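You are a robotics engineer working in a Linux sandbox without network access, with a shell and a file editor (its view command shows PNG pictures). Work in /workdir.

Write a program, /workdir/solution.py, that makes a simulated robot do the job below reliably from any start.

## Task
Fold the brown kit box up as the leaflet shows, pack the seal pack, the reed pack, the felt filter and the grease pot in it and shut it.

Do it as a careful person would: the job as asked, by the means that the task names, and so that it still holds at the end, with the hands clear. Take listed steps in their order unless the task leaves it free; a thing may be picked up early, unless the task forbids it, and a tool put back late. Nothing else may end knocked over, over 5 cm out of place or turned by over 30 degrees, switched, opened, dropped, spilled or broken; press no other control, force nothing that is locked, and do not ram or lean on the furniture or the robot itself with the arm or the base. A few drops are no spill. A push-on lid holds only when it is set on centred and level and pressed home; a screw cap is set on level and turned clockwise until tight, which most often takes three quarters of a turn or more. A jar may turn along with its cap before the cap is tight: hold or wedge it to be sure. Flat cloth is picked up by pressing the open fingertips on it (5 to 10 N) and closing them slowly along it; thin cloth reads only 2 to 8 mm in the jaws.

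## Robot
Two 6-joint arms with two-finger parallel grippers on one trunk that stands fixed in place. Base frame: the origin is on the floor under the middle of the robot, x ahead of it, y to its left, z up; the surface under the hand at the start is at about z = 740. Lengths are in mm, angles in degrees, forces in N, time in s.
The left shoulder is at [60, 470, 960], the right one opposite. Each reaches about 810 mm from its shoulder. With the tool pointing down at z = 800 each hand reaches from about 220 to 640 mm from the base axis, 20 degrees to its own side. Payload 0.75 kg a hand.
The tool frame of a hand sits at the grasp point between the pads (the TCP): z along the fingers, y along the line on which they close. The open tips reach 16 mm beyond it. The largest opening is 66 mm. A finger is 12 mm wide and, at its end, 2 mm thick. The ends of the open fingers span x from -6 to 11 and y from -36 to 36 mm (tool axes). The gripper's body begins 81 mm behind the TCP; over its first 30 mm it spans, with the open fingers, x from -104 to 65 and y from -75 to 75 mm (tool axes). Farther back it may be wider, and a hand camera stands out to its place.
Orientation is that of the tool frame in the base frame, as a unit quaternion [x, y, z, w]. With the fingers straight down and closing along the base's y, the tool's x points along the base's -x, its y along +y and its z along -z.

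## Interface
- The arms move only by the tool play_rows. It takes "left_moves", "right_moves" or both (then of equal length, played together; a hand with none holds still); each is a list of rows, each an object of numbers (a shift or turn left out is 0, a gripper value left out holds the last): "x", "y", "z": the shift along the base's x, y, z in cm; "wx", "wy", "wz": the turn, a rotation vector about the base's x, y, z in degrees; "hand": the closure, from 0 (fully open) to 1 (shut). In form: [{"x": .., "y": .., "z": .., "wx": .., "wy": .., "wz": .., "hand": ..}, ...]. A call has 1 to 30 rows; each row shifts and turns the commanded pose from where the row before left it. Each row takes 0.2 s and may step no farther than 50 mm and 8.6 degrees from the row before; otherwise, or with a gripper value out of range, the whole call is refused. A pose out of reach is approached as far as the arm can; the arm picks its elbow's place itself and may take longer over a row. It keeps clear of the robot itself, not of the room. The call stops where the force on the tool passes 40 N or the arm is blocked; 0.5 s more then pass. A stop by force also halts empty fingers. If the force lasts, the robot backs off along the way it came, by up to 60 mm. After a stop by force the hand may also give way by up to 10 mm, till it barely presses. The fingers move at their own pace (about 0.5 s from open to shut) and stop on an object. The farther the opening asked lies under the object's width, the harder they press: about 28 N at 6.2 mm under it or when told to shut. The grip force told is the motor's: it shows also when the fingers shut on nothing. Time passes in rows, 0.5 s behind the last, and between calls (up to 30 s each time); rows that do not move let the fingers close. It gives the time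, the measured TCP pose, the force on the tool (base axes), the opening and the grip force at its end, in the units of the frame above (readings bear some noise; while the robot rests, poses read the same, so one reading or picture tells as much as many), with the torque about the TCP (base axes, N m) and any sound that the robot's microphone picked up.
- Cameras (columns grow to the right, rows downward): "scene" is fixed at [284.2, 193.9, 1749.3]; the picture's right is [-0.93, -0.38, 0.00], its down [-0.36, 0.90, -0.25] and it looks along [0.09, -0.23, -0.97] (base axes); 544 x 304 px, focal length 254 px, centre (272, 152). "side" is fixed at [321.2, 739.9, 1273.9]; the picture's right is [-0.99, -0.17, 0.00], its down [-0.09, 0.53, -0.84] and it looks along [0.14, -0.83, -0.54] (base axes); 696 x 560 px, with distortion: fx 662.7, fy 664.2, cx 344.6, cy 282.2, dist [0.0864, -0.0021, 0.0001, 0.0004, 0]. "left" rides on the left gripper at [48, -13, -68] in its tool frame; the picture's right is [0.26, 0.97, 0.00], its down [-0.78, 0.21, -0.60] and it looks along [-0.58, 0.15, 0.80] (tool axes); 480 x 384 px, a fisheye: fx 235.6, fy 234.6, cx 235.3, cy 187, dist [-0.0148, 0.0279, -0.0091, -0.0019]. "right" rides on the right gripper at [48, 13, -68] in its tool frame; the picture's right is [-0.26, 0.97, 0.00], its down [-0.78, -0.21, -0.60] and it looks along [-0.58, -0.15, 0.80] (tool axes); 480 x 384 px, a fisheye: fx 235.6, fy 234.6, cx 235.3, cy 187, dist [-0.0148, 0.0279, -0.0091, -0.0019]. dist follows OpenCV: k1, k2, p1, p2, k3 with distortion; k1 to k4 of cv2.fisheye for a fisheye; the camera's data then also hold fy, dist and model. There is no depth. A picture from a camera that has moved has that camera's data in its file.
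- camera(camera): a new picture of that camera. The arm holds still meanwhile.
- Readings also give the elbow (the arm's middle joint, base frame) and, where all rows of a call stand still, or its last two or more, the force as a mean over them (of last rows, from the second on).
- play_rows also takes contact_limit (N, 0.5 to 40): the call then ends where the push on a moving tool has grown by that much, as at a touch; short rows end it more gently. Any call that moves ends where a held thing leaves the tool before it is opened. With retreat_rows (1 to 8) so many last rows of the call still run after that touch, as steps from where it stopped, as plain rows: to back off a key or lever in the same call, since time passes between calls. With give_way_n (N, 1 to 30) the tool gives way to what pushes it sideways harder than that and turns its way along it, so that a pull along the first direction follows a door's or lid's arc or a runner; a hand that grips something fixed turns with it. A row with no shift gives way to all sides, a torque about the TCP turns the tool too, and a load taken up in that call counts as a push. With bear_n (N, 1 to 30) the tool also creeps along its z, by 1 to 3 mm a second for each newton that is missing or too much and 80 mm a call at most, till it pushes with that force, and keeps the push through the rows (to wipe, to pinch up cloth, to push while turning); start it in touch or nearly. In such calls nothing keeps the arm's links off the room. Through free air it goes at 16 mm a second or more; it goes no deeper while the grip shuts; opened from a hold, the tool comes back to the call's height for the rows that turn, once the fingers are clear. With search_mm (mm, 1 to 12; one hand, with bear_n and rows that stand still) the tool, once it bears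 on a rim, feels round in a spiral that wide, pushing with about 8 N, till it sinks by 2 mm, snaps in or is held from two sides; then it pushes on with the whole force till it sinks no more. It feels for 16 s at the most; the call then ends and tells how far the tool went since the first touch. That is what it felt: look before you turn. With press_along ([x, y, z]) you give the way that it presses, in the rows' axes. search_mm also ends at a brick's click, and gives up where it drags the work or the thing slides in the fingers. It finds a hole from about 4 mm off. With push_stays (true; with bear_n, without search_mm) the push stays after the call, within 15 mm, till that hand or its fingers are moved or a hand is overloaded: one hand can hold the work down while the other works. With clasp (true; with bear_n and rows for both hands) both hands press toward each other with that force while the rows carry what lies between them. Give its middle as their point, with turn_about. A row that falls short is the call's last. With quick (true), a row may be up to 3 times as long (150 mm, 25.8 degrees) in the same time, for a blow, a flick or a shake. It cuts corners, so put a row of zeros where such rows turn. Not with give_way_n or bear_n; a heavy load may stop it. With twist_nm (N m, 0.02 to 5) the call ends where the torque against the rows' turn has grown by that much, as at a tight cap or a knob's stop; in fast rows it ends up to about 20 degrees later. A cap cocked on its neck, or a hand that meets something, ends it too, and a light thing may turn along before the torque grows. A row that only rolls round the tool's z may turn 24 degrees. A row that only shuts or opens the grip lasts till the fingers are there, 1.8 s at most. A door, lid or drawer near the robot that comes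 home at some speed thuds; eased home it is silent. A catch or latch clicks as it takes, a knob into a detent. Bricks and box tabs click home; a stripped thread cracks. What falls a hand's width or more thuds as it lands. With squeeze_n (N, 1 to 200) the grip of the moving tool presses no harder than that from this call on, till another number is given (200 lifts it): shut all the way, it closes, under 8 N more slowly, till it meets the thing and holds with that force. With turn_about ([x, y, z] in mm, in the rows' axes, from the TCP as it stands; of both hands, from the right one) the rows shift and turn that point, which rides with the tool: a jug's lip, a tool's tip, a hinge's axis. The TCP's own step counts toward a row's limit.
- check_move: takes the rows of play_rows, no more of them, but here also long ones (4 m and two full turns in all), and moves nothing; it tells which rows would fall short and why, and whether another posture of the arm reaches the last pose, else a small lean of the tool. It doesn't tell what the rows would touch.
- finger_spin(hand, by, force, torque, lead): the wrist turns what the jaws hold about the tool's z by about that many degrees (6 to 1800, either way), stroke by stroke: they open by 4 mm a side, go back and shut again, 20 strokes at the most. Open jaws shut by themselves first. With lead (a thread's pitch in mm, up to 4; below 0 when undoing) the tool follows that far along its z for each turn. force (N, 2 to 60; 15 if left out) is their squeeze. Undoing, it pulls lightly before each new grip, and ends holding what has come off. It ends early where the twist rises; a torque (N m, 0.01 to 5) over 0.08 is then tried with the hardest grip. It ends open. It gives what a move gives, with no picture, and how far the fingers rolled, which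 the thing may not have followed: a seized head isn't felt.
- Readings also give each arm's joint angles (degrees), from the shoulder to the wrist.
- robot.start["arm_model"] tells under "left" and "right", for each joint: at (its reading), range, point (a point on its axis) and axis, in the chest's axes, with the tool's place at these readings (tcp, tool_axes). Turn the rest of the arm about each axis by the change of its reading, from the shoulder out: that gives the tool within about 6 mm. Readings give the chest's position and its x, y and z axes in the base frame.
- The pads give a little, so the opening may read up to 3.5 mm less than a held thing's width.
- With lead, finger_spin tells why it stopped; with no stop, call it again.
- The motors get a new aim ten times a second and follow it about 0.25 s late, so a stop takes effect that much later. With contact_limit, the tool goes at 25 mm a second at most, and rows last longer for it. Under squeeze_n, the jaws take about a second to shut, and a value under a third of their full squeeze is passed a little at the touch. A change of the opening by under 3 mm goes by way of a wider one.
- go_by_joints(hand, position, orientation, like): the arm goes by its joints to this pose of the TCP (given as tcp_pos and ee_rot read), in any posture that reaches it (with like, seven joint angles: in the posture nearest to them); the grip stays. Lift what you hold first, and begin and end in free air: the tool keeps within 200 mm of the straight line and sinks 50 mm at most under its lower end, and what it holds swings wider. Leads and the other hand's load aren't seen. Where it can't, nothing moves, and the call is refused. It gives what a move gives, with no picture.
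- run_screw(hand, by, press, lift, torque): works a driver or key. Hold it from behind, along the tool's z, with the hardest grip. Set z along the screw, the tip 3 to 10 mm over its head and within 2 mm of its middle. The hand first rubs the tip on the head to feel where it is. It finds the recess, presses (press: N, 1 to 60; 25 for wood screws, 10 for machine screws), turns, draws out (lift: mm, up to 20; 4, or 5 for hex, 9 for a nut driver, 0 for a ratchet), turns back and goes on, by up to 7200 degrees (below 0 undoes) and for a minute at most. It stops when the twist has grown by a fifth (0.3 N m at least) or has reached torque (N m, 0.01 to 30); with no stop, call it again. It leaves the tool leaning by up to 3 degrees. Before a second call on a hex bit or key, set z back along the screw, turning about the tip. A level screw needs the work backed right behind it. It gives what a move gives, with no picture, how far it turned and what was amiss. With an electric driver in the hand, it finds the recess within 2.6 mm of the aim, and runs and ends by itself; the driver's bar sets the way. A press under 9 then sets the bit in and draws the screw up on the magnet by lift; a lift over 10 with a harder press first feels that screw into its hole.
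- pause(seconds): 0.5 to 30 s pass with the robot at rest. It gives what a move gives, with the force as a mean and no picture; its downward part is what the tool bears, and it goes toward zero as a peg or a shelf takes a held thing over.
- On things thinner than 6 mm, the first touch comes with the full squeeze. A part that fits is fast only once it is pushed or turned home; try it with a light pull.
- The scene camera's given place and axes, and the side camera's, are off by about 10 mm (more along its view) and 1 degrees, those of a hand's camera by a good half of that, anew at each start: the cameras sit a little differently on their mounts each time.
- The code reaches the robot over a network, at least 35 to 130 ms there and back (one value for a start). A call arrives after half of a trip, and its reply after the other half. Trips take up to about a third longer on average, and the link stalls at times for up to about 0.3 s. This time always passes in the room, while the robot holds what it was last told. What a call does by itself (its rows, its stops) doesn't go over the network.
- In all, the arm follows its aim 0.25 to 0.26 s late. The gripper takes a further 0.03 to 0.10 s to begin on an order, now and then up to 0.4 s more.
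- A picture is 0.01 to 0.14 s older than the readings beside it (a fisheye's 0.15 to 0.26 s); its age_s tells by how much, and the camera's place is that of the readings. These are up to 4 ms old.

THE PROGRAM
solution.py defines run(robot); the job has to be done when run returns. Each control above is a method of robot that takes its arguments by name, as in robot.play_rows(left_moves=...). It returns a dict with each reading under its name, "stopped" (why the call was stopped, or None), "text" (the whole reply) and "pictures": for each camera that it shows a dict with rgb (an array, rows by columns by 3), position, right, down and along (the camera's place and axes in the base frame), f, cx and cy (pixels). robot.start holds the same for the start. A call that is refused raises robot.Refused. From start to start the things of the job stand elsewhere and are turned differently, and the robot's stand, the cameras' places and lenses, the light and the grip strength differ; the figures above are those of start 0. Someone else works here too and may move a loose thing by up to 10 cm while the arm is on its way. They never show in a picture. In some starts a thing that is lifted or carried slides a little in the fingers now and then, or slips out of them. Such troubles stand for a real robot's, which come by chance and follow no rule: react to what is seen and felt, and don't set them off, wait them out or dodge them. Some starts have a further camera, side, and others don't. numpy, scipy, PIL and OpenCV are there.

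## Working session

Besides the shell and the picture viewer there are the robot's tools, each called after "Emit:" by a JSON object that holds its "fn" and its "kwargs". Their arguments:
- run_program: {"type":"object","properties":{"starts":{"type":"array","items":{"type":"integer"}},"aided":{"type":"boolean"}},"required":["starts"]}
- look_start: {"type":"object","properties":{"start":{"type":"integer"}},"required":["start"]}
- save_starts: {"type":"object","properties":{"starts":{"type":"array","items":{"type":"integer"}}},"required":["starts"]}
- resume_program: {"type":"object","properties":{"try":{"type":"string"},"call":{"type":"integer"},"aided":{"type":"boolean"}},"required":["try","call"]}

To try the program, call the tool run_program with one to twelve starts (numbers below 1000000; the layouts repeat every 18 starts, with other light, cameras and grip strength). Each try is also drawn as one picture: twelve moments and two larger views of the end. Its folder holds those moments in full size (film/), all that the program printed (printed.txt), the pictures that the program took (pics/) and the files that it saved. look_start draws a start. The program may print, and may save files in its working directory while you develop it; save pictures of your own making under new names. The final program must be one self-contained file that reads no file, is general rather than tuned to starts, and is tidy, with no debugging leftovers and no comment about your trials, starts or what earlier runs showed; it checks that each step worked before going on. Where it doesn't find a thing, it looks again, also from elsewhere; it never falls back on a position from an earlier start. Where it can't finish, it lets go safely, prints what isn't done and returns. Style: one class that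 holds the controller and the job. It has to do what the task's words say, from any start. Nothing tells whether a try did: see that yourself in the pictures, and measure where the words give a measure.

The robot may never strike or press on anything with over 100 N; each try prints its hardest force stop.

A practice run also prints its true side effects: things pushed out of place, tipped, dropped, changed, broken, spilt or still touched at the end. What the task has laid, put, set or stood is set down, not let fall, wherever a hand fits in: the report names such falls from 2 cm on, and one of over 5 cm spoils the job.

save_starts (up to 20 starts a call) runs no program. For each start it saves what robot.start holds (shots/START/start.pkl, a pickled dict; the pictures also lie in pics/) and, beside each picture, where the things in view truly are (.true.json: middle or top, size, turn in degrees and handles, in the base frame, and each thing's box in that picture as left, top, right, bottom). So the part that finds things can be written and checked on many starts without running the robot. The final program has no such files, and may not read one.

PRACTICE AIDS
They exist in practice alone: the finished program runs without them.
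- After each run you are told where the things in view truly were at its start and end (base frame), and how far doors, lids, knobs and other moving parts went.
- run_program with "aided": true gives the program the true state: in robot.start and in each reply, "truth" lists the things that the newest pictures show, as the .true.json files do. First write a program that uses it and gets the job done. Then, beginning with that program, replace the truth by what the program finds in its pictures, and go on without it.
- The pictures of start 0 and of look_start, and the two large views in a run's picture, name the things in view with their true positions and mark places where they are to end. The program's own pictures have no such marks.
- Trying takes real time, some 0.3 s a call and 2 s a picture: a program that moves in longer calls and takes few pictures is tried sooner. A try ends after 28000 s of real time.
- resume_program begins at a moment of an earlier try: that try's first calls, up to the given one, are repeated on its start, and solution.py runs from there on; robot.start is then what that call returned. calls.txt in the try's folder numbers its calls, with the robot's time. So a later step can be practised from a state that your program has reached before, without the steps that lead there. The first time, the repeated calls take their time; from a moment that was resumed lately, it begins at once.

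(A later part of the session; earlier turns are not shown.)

```bash
cd /workdir && ls -la . dev runs | head -100 && cat core.py
```

```text
.:
total 76
drwxr-xr-x  9 agent agent  4096 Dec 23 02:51 .
drwxr-xr-x 22 root  root   4096 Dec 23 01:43 ..
-rwxr-xr-x  1 agent agent    59 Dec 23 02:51 L
drwxr-xr-x  2 agent agent  4096 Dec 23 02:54 __pycache__
-rw-r--r--  1 agent agent 14396 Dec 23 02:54 core.py
drwxr-xr-x  3 agent agent  4096 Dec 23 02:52 dev
-rw-r--r--  1 agent agent  2893 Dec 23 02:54 job.py
-rw-r--r--  1 agent agent  2430 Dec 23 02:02 kin.py
-rw-r--r--  1 agent agent  5773 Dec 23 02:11 lib.py
drwxr-xr-x  2 agent agent  4096 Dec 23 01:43 pics
drwxr-xr-x 25 agent agent  4096 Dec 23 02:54 runs
drwxr-xr-x 20 agent agent  4096 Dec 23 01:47 shots
-rw-r--r--  1 agent agent   608 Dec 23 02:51 solution.py
drwxr-xr-x  3 agent agent  4096 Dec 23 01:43 start0
drwxr-xr-x  2 agent agent  4096 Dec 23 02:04 tmp

dev:
total 1352
drwxr-xr-x 3 agent agent    4096 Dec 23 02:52 .
drwxr-xr-x 9 agent agent    4096 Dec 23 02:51 ..
drwxr-xr-x 2 agent agent    4096 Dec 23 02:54 __pycache__
-rw-r--r-- 1 agent agent    3897 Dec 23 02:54 aid.py
-rw-r--r-- 1 agent agent 1306201 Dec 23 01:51 blank.png
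-rw-r--r-- 1 agent agent     792 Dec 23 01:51 cam.py
-rw-r--r-- 1 agent agent    1233 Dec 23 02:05 carve.py
-rw-r--r-- 1 agent agent    1448 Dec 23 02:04 fitcal.py
-rw-r--r-- 1 agent agent    3707 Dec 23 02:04 fitcam.py
-rw-r--r-- 1 agent agent    1687 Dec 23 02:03 fitfric.py
-rw-r--r-- 1 agent agent    1366 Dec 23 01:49 geo0.py
-rw-r--r-- 1 agent agent    1302 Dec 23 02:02 plot.py
-rw-r--r-- 1 agent agent    1104 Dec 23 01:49 poses.json
-rw-r--r-- 1 agent agent     720 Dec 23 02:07 show.py
-rw-r--r-- 1 agent agent   14967 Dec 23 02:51 sim.py
-rw-r--r-- 1 agent agent     737 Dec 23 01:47 summ.py
-rw-r--r-- 1 agent agent     976 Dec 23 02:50 tr.py

runs:
total 100
drwxr-xr-x 25 agent agent 4096 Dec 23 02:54 .
drwxr-xr-x  9 agent agent 4096 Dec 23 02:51 ..
drwxr-xr-x  4 agent agent 4096 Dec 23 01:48 002_start4
drwxr-xr-x  4 agent agent 4096 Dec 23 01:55 003_start0
drwxr-xr-x  4 agent agent 4096 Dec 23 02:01 004_start0
drwxr-xr-x  4 agent agent 4096 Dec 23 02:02 004_start12
drwxr-xr-x  4 agent agent 4096 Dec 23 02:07 005_start12
drwxr-xr-x  4 agent agent 4096 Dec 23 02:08 006_start12
drwxr-xr-x  4 agent agent 4096 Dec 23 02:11 007_start0
drwxr-xr-x  4 agent agent 4096 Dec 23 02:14 008_start0
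drwxr-xr-x  4 agent agent 4096 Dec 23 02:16 009_start0
drwxr-xr-x  4 agent agent 4096 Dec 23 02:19 010_start0
drwxr-xr-x  4 agent agent 4096 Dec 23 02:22 011_start12
drwxr-xr-x  4 agent agent 4096 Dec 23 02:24 012_start12
drwxr-xr-x  4 agent agent 4096 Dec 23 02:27 013_start12
drwxr-xr-x  4 agent agent 4096 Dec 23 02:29 014_start12
drwxr-xr-x  4 agent agent 4096 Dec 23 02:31 015_start12
drwxr-xr-x  4 agent agent 4096 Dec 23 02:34 016_start12
drwxr-xr-x  4 agent agent 4096 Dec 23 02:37 017_start12
drwxr-xr-x  4 agent agent 4096 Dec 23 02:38 018_start12
drwxr-xr-x  4 agent agent 4096 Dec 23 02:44 019_start12
drwxr-xr-x  4 agent agent 4096 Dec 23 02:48 020_start12
drwxr-xr-x  4 agent agent 4096 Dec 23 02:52 021_start12
drwxr-xr-x  4 agent agent 4096 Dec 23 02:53 022_start12
drwxr-xr-x  4 agent agent 4096 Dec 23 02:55 023_start12
from collections import namedtuple
from types import SimpleNamespace

import cv2
import numpy as np
from scipy.ndimage import map_coordinates
from scipy.optimize import least_squares
from scipy.spatial.transform import Rotation

# ---------------------------------------------------------------- the arms
BENCH = 740.0
UP = np.array([0.0, 0.0, 1.0])
SHOULDER = {"left": np.array([60.0, 470.0, 960.0]), "right": np.array([60.0, -470.0, 960.0])}
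UPPER_ARM, FOREARM, HAND = np.array([60.0, 0.0, 300.0]), 300.0, 199.8
TIP = np.array([2.0, 0.0, 16.0])                    # middle of the fingertips, tool frame
OPEN = 66.0
JOINT_MIN = np.array([-175, -104, 15, -175, -105, -175])
JOINT_MAX = np.array([175, 70, 178, 175, 126, 175])
GIVE = np.array([0.15, 0.158, 0.175, 0.95, 0.33, 0.27])  # degrees per N m
DRAG = np.array([0.13, 0.4, 0.57, 0.17, 0.2, 0.27])  # degrees by which friction holds a joint back
DRAG_PER_LOAD = np.array([0, 0.11, 0, 0, 0, 0])

Pose = namedtuple("Pose", "tip axes gap push", defaults=[np.zeros(3)])


def sin(degrees):
    return np.sin(np.radians(degrees))


def cos(degrees):
    return np.cos(np.radians(degrees))


def unit(vector):
    return np.asarray(vector, float) / np.linalg.norm(vector)


def about_z(degrees):
    c, s = cos(degrees), sin(degrees)
    return np.array([[c, -s, 0], [s, c, 0], [0, 0, 1]])


def about_y(degrees):
    c, s = cos(degrees), sin(degrees)
    return np.array([[c, 0, s], [0, 1, 0], [-s, 0, c]])


def turned(vector):
    return Rotation.from_rotvec(vector, degrees=True).as_matrix()


def turn_between(start, end):
    return Rotation.from_matrix(end @ start.T).as_rotvec(degrees=True)


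def forward(hand, q):
    """TCP, tool axes, elbow and wrist at the joint angles q."""
    upper = about_z(q[0]) @ about_y(q[1])
    fore = upper @ about_y(q[2])
    elbow = SHOULDER[hand] + upper @ UPPER_ARM
    wrist = elbow + FOREARM * fore[:, 2]
    axes = fore @ about_z(q[3]) @ about_y(q[4]) @ about_z(q[5])
    return wrist + HAND * axes[:, 2], axes, elbow, wrist


def inverse(hand, pose):
    """Joint angles for a pose; a pose out of reach gives an elbow below its range."""
    wrist = pose.tip - pose.axes @ (TIP + HAND * UP) - SHOULDER[hand]
    upper, bend = np.linalg.norm(UPPER_ARM), np.arctan2(UPPER_ARM[0], UPPER_ARM[2])
    elbow = np.arccos(np.clip((wrist @ wrist - upper**2 - FOREARM**2) / (2 * upper * FOREARM), -1, 1))
    lean = np.arctan2(np.hypot(*wrist[:2]), wrist[2])
    lean -= np.arctan2(FOREARM * np.sin(elbow), upper + FOREARM * np.cos(elbow))
    q = np.degrees([np.arctan2(wrist[1], wrist[0]), lean - bend, elbow + bend])
    m = (about_z(q[0]) @ about_y(q[1] + q[2])).T @ pose.axes
    rest = [np.arctan2(m[1, 2], m[0, 2]), np.arccos(np.clip(m[2, 2], -1, 1)), np.arctan2(m[2, 1], -m[2, 0])]
    return np.r_[q, np.degrees(rest)]


def pose_at(hand, q, gap=0.0):
    tcp, axes = forward(hand, q)[:2]
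    return Pose(tcp + axes @ TIP, axes, gap)


def moments(hand, q, push):
    """Moments about the joints (N m): of the arm's own weight, and of a force at the fingertips."""
    tcp, tool, elbow, wrist = forward(hand, q)
    shoulder, fore = SHOULDER[hand], about_z(q[0]) @ about_y(q[1] + q[2])
    axes = np.array([UP, fore[:, 1], fore[:, 1], fore[:, 2], (fore @ about_z(q[3]))[:, 1], tool[:, 2]])
    joints = np.array([shoulder, shoulder, elbow, wrist, wrist, wrist])
    weight = np.zeros(6)
    for mass, centre, n in ((0.79, shoulder + 0.68 * (elbow - shoulder), 2), (0.74, elbow + 0.62 * (wrist - elbow), 4),
                            (0.12, wrist + 45 * tool[:, 2], 5), (0.62, wrist + tool @ [-12, 0, 115], 6)):
        lever = centre - joints[:n]
        weight[:n] += mass * 9.81e-3 * (lever[:, 0] * axes[:n, 1] - lever[:, 1] * axes[:n, 0])
    return weight, np.cross(axes, tcp + tool @ TIP - joints) @ push / 1000


# ---------------------------------------------------------------- the box
# Box frame: the origin is on the bench under the middle of the base, u runs across the box away from the robot,
# v towards the lid. A panel is given as it lies in the flat blank; its angle is 0 flat and 90 in the shut box.
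CARD = 3.0
Panel = namedtuple("Panel", "parent hinge out outline")


def blank():
    def strip(half, near, far, far_half=None):
        return [(-half, near), (half, near), (far_half or half, far), (-(far_half or half), far)]

    panels = {
        "base": (None, (0, 0), (0, 1), strip(91.5, -81.5, 81.5)),
        "front wall": ("base", (0, -81.5), (0, -1), strip(91.5, -81.5, -134.6)),
        "wall top": ("front wall", (0, -134.6), (0, -1), strip(89.5, -134.6, -141.2)),
        "inner wall": ("wall top", (0, -141.2), (0, -1), strip(89.5, -141.2, -193.5, 86)),
        "back wall": ("base", (0, 81.5), (0, 1), strip(91.5, 81.5, 134.7)),
        "lid": ("back wall", (0, 134.7), (0, 1), strip(87, 134.7, 287.7)),
        "flap": ("lid", (0, 287.7), (0, 1), strip(82, 287.7, 333, 70)),
    }
    ear = [(93.5, 78.2), (143, 78.2), (143, 118), (133.5, 138.2), (93.5, 138.2)]
    wing = [(87, 281), (87, 140), (108, 150), (120, 166), (132, 189), (132, 264)]
    side = [(91.5, -78.2), (91.5, 78.2), (144.5, 78.2), (144.5, -78.2)]
    for name, s in SIDES.items():
        panels[f"{name} side"] = ("base", (91.5 * s, 0), (s, 0), np.multiply(side, (s, 1)))
        panels[f"{name} wing"] = ("lid", (87 * s, 0), (s, 0), np.multiply(wing, (s, 1)))
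        for end, t in ENDS.items():
            panels[f"{name} {end} ear"] = (f"{name} side", (0, 78.2 * t), (0, t), np.multiply(ear, (s, t)))
    return {name: Panel(parent, np.array([*hinge, CARD / 2]), np.array([*out, 0.0]), np.array(outline, float))
            for name, (parent, hinge, out, outline) in panels.items()}


SIDES, ENDS = {"far": 1, "near": -1}, {"front": -1, "back": 1}
PANELS = blank()


def folded(name, angles):
    """Turn and shift that take a panel from the flat blank to its place at these crease angles."""
    panel = PANELS[name]
    if panel.parent is None:
        return np.eye(3), np.zeros(3)
    turn, shift = folded(panel.parent, angles)
    fold = turned(np.cross(panel.out, UP) * angles.get(name, 0.0))
    return turn @ fold, shift + turn @ (panel.hinge - fold @ panel.hinge)


def on_panel(name, angles, out, along=0.0, off=0.0):
    """The point `out` from a panel's crease, at `along` in the crease's direction, `off` its outer face."""
    panel = PANELS[name]
    turn, shift = folded(name, angles)
    return turn @ (panel.hinge + out * panel.out + along * np.abs(panel.out[[1, 0, 2]]) - (off + CARD / 2) * UP) + shift


class Setback(Exception):
    """A step did not go as it should."""


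class Core:
    def __init__(self, robot):
        self.robot, self.reading = robot, robot.start
        self.arms = {}
        for hand in SHOULDER:
            self.arms[hand] = SimpleNamespace(offset=np.zeros(6))
            self.adopt(hand)
        self.heard = ""

    # ------------------------------------------------------------ moving the arms
    def joints(self, hand):
        q = np.array(self.reading[f"{hand}_joint angles"])[[0, 1, 3, 4, 5, 6]]
        return q * [-1, 1, 1, -1, 1, -1] if hand == "left" else q

    def measured(self, hand):
        return pose_at(hand, self.joints(hand) + self.arms[hand].offset, self.reading[f"{hand}_opening"])

    def aimed(self, hand):
        arm = self.arms[hand]
        return pose_at(hand, arm.aim + arm.offset, arm.gap)._replace(push=arm.push)

    def force(self, hand):
        return np.array(self.reading[f"{hand}_wrist_force"])

    def adopt(self, hand):
        """Take the measured pose as the aim, as the robot does at the start and after a stop."""
        arm, q = self.arms[hand], self.joints(hand)
        arm.aim, arm.drift, arm.gap, arm.push = q, np.zeros(6), self.reading[f"{hand}_opening"], np.zeros(3)
        arm.command = forward(hand, q - GIVE * moments(hand, q, arm.push)[0])[:2]

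    def row(self, hand, aim, gap, push, heading):
        """The row that brings the joints to `aim`, leading them by their sag and their friction."""
        arm, (weight, effort) = self.arms[hand], moments(hand, aim, push)
        arm.drift = np.clip(arm.drift + heading / 0.15, -1, 1)
        q = aim + GIVE * (effort - weight) + arm.drift * (DRAG + DRAG_PER_LOAD * np.abs(effort - weight))
        tcp, axes = forward(hand, q)[:2]
        step = np.r_[(tcp - arm.command[0]) / 10, turn_between(arm.command[1], axes)]
        row = dict(zip(("x", "y", "z", "wx", "wy", "wz"), step.tolist()))
        if abs(gap - arm.gap) > 0.5:
            row["hand"] = float(np.clip(1 - gap / OPEN, 0, 1))
        arm.aim, arm.gap, arm.push, arm.command = aim, gap, push, (tcp, axes)
        return row

    def reachable(self, hand, pose, margin=3.0):
        q = inverse(hand, pose) - self.arms[hand].offset
        return bool(np.all(q > JOINT_MIN + margin) and np.all(q < JOINT_MAX - margin))

    def play(self, tracks, **options):
        """Play a list of (joint angles, gap) for each hand."""
        for hand, track in tracks.items():
            if any(np.any(q < JOINT_MIN + 2) or np.any(q > JOINT_MAX - 2) for q, _, _ in track):
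                raise Setback(f"the {hand} arm cannot reach")
            tracks[hand] = [(self.arms[hand].aim, self.arms[hand].gap, self.arms[hand].push)] + track
        for first in range(0, max(map(len, tracks.values())), 30):
            moves = {f"{hand}_moves": [self.row(hand, *track[i], track[max(i, 1)][0] - track[max(i, 1) - 1][0])
                                       for i in range(first, min(first + 30, len(track)))]
                     for hand, track in tracks.items()}
            self.reading = self.robot.play_rows(**moves, **options)
            self.heard += self.reading["text"]
            if self.reading["stopped"] or "out of reach" in self.reading["text"]:
                for hand in SHOULDER:
                    self.adopt(hand)
                raise Setback(f"a move was stopped: {self.reading['stopped']}")

    def move(self, paths, step=20.0, turn=6.0, **options):
        """Move hands in straight lines through their lists of poses, by at most `step` and `turn` a row."""
        last, tracks = {hand: self.aimed(hand) for hand in paths}, {hand: [] for hand in paths}
        for goals in zip(*paths.values()):
            legs = {hand: (goal.tip - last[hand].tip, turn_between(last[hand].axes, goal.axes))
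                    for hand, goal in zip(paths, goals)}
            count = 1 + int(max(max(np.linalg.norm(d) / step, np.linalg.norm(w) / turn) for d, w in legs.values()))
            for (hand, (d, w)), goal in zip(legs.items(), goals):
                for t in np.arange(1, count + 1) / count:
                    pose = Pose(last[hand].tip + t * d, turned(t * w) @ last[hand].axes, goal.gap)
                    push = last[hand].push + t * (goal.push - last[hand].push)
                    tracks[hand].append((inverse(hand, pose) - self.arms[hand].offset, goal.gap, push))
                last[hand] = goal
        self.play(tracks, **options)

    def go(self, hand, *poses, **options):
        self.move({hand: poses}, **options)

    def shift(self, hand, by, gap=None, **options):
        """Shift a hand along the box's axes."""
        pose = self.aimed(hand)
        self.go(hand, Pose(pose.tip + self.axes @ by, pose.axes, pose.gap if gap is None else gap), **options)

    def swing(self, goals):
        """Take hands through free air to new poses: the tips go straight, the wrists turn the way their joints allow."""
        tracks, ends = {}, {hand: inverse(hand, goal) - self.arms[hand].offset for hand, goal in goals.items()}
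        count = 2 + int(max(max(np.linalg.norm(goals[hand].tip - self.aimed(hand).tip) / 30,
                                np.linalg.norm(ends[hand] - self.arms[hand].aim) / 4.5) for hand in goals))
        for hand, goal in goals.items():
            arm, start, tracks[hand] = self.arms[hand], self.aimed(hand), []
            for t in np.arange(1, count + 1) / count:
                q = arm.aim + t * (ends[hand] - arm.aim)
                pose = Pose(start.tip + t * (goal.tip - start.tip), forward(hand, q + arm.offset)[1], goal.gap)
                tracks[hand].append((inverse(hand, pose) - arm.offset, goal.gap, goal.push))
        self.play(tracks)

    def anchor(self, hand):
        """Give the robot the command anew as a whole pose, so that rows start from a known one."""
        tcp, axes = self.arms[hand].command
        self.reading = self.robot.go_by_joints(hand=hand, position=tcp.tolist(),
                                               orientation=Rotation.from_matrix(axes).as_quat().tolist())

    def wait(self, seconds):
        self.reading = self.robot.pause(seconds=seconds)

    def touch(self, hand):
        """Lower a hand that is about to touch till it does; gives how far above its first aim that was."""
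        first = self.aimed(hand).tip[2]
        for _ in range(10):
            before = self.measured(hand).tip[2]
            self.shift(hand, [0, 0, -2.5])
            height = self.measured(hand).tip[2]
            if before - height < 1.2 and self.force(hand)[2] > 6.0:
                return height - first
        raise Setback(f"the {hand} hand finds nothing to press on")

    # ------------------------------------------------------------ places on the box
    def set_box(self, x, y, yaw):
        """Note where the box lies; at yaw 0 its lid is towards the left arm."""
        lid_left = cos(yaw) > 0
        self.origin, self.yaw = np.array([x, y, BENCH]), yaw
        self.axes = about_z(yaw) @ np.diag([1.0 if lid_left else -1.0, 1, 1])
        self.hand = {"front": "right", "back": "left"} if lid_left else {"front": "left", "back": "right"}

    def local(self, point):
        return self.axes.T @ (point - self.origin)

    def pose(self, point, fingers, camera, gap=0.0, finger=None, push=(0, 0, 0)):
        """A pose from box coordinates: the tips' middle is at `point`, or else the tip that lies towards `finger`.

        The fingers point along `fingers`, and the hand's camera stands out towards `camera`.
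        """
        z = unit(self.axes @ fingers)
        y = unit(np.cross(z, self.axes @ camera))
        tip = self.origin + self.axes @ point
        if finger is not None:
            tip = tip - y * gap / 2 * np.sign(y @ self.axes @ finger)
        return Pose(tip, np.array([np.cross(y, z), y, z]).T, gap, self.axes @ push)
```

```bash
cd /workdir && cat job.py dev/aid.py solution.py L; cat /tmp/t.py; cat dev/tr.py
```

```text
from core import *


def leaning(u, v):
    """Direction of fingers that point down and by these angles towards +u and +v."""
    return np.array([np.tan(np.radians(u)), np.tan(np.radians(v)), -1.0])


class Job(Core):
    def hold(self, hand, u, v, fingers, camera, newtons=18):
        self.travel(hand, self.pose([u, v, 40], fingers, camera))
        self.go(hand, self.pose([u, v, 9], fingers, camera), step=9)
        height = 9 + self.touch(hand)
        self.go(hand, *[self.pose([u, v, height], fingers, camera, push=[0, 0, -newtons * t]) for t in (0.5, 1)])

    def travel(self, hand, goal, height=90):
        now = self.aimed(hand)
        if now.tip[2] < BENCH + height - 5:
            self.shift(hand, [0, 0, BENCH + height - now.tip[2]])
        self.swing({hand: goal._replace(tip=np.r_[goal.tip[:2], max(goal.tip[2], BENCH + height)])})
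        self.go(hand, goal)

    def prise(self, hand, name, width, along, fingers, camera, upto=45, preload=11):
        out = PANELS[name].out
        def at(point, push=(0,0,0)): return self.pose(point, fingers, camera, OPEN, out, push)
        edge = on_panel(name, {}, width, along)
        self.travel(hand, at(edge + 8 * out + 25 * UP))
        self.go(hand, at(edge + 8 * out + 4 * UP), step=7)
        floor = 4 + self.touch(hand)
        self.say('floor',floor)
        self.go(hand, at(edge + floor * UP, -3*UP - 2*out), at(edge + floor * UP, -3*UP - preload/2*out), at(edge + floor * UP, -3*UP - preload*out), step=3)
        for A in ((0,2,4),(7,10),(20,30,upto)):
            self.go(hand, *[at(on_panel(name, {name: a}, width, along) + floor * UP, -preload*(out*cos(a)+UP*sin(a))) for a in A], step=4)
            self.peek(hand)
        return floor

    def sweep(self, hand, name, width, along, fingers, camera, start, floor=0):
        out = PANELS[name].out
        def at(point): return self.pose(point + floor * UP, fingers, camera, OPEN, out)
        def touch(a):
            return on_panel(name, {name: a}, width, along) - 11 * UP if a < 90 else on_panel(name, {name: a}, width - 11, along)
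        self.go(hand, at(touch(start) + 12 * out + 20*UP), at(touch(start) + 12 * out),step=8)
        self.peek(hand)
        self.go(hand, *[at(touch(a)) for a in np.linspace(start, 144, 12)], step=9)
        self.peek(hand)
        self.wait(15)
        self.go(hand, at(touch(110)), at(touch(80)+4*out), at(touch(80)+20*out+ 45 * UP), step=15)
        self.peek(hand)

    def sides(self):
        F, B = self.hand["front"], self.hand["back"]
        self.hold(B, 0, -10, leaning(8, -30), [0, -1, 0])
        for side, s in SIDES.items():
            fingers = about_z(-6*s) @ leaning(-s * (8 if s > 0 else 2), 30)
            camera = about_z(-6*s) @ [0, 1, 0]
            floor = self.prise(F, f"{side} side", 53, -35, fingers, camera)
            self.sweep(F, f"{side} side", 53, -50, fingers, camera, 19, floor)
"""Development wrapper: truth instead of vision, logging, stage snapshots."""
import sys,pickle,copy,traceback,inspect,os
sys.path[:0]=['/workdir','/workdir/dev']
from core import *
from lib import OFF
np.set_printoptions(precision=1,suppress=True,linewidth=200)
class Count:
    def __init__(s,robot,n=0): s.r=robot; s.n=n; s.start=robot.start; s.Refused=robot.Refused
    def __getattr__(s,k):
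        def f(**a): s.n+=1; return getattr(s.r,k)(**a)
        return f
def canon(n,yaw):
    n=n.replace('brown kit box ','').replace('lid wing','wing').replace('lid flap','flap')
    a,b=('far','near') if cos(yaw)>0 else ('near','far')
    return n.replace('right',a).replace('left',b)
class Aid:
    quiet=False; verbose=False
    def setup(s,off=None,resume=None,log='log.txt'):
        s.sim=s.robot if type(s.robot).__name__=='Sim' else None
        s.robot=Count(s.robot); s.logf=open(log,'w') if log else sys.stdout; s.snaps={}; s.frames=[]; s.true={}; s.data=[]; s.items_true={}
        if resume:
            s.__dict__.update(pickle.load(open(f'/workdir/runs/{resume[0]}/snaps.pkl','rb'))[resume[1]]); s.robot.n=resume[1]
        elif off:
            for h in SHOULDER: s.arms[h].offset=np.array(off[h],float)
    def say(s,*a): print(*a,file=s.logf,flush=True)
    def snap(s):
        s.snaps[s.robot.n]=copy.deepcopy({k:({a:b for a,b in v.items() if a!='pictures'} if k=='reading' else v) for k,v in s.__dict__.items() if k not in('robot','sim','logf','snaps','frames','data')})
    def where(s):
        f=[f for f in inspect.stack(0) if f.function not in('where','play','move','go','shift','swing','<lambda>')][0]; return f'{f.function}:{f.lineno}'
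    def play(s,tracks,**o):
        try: super().play(tracks,**o)
        except Setback as e:
            for h,t in tracks.items(): s.say('  range',h,np.min([q for q,*_ in t],0),np.max([q for q,*_ in t],0))
            raise
        finally:
            w=s.where()
            for h in tracks:
                a=s.arms[h];m=s.measured(h);s.data.append((h,[q for q,*_ in tracks[h]],a.command,a.drift,s.joints(h),s.force(h),w))
                if not s.quiet and hasattr(s,'origin'): s.say(f"#{s.robot.n} {s.reading['clock']:.0f}s {w} {'F' if h==s.hand['front'] else 'B'}",s.local(m.tip).round(),'e',s.axes.T@(m.tip-s.aimed(h).tip),'f',(s.axes.T@s.force(h)).round(),f'g{m.gap:.0f}',*([s.axes.T@s.sim.forces()[h].round()] if s.sim and s.verbose else []))
            x=[l for l in s.reading['text'].split('\n') if l and not l.startswith(('left_','right_','chest','clock','stops so')) and 'joints allow' not in l]
            if x: s.say('  **',x)
            if s.sim:
                bad={f'{a}/{b}':round(f) for (a,b),f in s.sim.hits.items() if 'finger' not in a or 'finger' in b or s.sim.own[s.sim.gn.index(b)] or b=='plate'}; s.sim.hits={}
                if bad: s.say('  !! HIT',w,bad)
                s.frames.append((f'{s.robot.n} {w}',s.sim.d.qpos.copy()))
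            else: s.snap()
    def peek(s,cam='scene',update=True):
        o=s.robot.camera(camera=cam); T=o['truth']; b=next((t for t in T if t['name']=='brown kit box'),None)
        if b and update: s.set_box(*b['centre'][:2],b['yaw'])
        new={canon(t['name'],s.yaw):float(t['now']) for t in T if 'now' in t}; s.true.update(new)
        s.items_true.update({t['name']:t for t in T if 'kit box' not in t['name']})
        s.say(f'#{s.robot.n}  >>',b and (np.array(b['centre']).tolist(),float(b['yaw']),b['tilt']),{k:round(v) for k,v in new.items() if abs(v)>1.5})
        if not s.sim: s.snap(); s.frames.append((str(s.robot.n),b,dict(s.true),{h:(s.joints(h)+s.arms[h].offset,s.reading[h+'_opening']) for h in SHOULDER},dict(s.items_true)))
    def attempt(s,f):
        try: f()
        except Exception: s.say(traceback.format_exc(-3)[-700:])
        if not s.sim:
            for n in ('snaps','frames','data'): pickle.dump(getattr(s,n),open(n+'.pkl','wb'))
import sys; sys.path[:0]=['/workdir','/workdir/dev']
from aid import *; from job import *
class D(Aid,Job): pass
def run(robot):
    j=D(robot); j.setup(OFF[12])
    def f():
        for h in SHOULDER: j.anchor(h)
        j.peek()
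        F,B=j.hand['front'],j.hand['back'];s=1
        j.hold(B, 0, -10, leaning(8, -30), [0, -1, 0]); j.peek()
        fingers = about_z(-6*s) @ leaning(-s * (8 if s > 0 else 2), 30)
        camera = about_z(-6*s) @ [0, 1, 0]
        floor = j.prise(F, "far side", 53, -35, fingers, camera)
        j.sweep(F, "far side", 53, -50, fingers, camera, 19, floor)
    j.attempt(f)
#!/bin/bash
cat $(ls -d /workdir/runs/* | tail -1)/log.txt
import sys; sys.path[:0]=['/workdir/dev']
from tr import *
j=new(); j.verbose=1; j.attempt(j.sides); film(j)
import sys; sys.path[:0]=['/workdir','/workdir/dev']
from aid import *; from job import *; from sim import Sim,mujoco; from plot import grid
class D(Aid,Job): pass
def new(pose=(409,-28,-171),log=None,**k):
    j=D(Sim(pose,**k)); j.setup(log=log)
    for h in SHOULDER: j.anchor(h)
    j.peek(); return j
def store(j,name):
    f=j.logf;j.logf=None;r=j.robot;j.robot=None;pickle.dump(j,open(f'/workdir/tmp/{name}.pkl','wb'));j.logf=f;j.robot=r
def load(name):
    j=pickle.load(open(f'/workdir/tmp/{name}.pkl','rb'));j.logf=sys.stdout;j.robot=Count(j.sim);j.frames=[];return j
def film(j,idx=None,views=((-160,30),),n=4,**k):
    F=j.frames;idx=np.unique(np.linspace(0,len(F)-1,12//len(views)).round().astype(int)) if idx is None else idx;ims=[];q0=j.sim.d.qpos.copy()
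    for i in idx:
        j.sim.d.qpos[:]=F[i][1];mujoco.mj_kinematics(j.sim.m,j.sim.d)
        ims+=[j.sim.draw(*v,text=F[i][0],**k) for v in views]
    j.sim.d.qpos[:]=q0;grid(ims,n,'/workdir/tmp/a.png')
```

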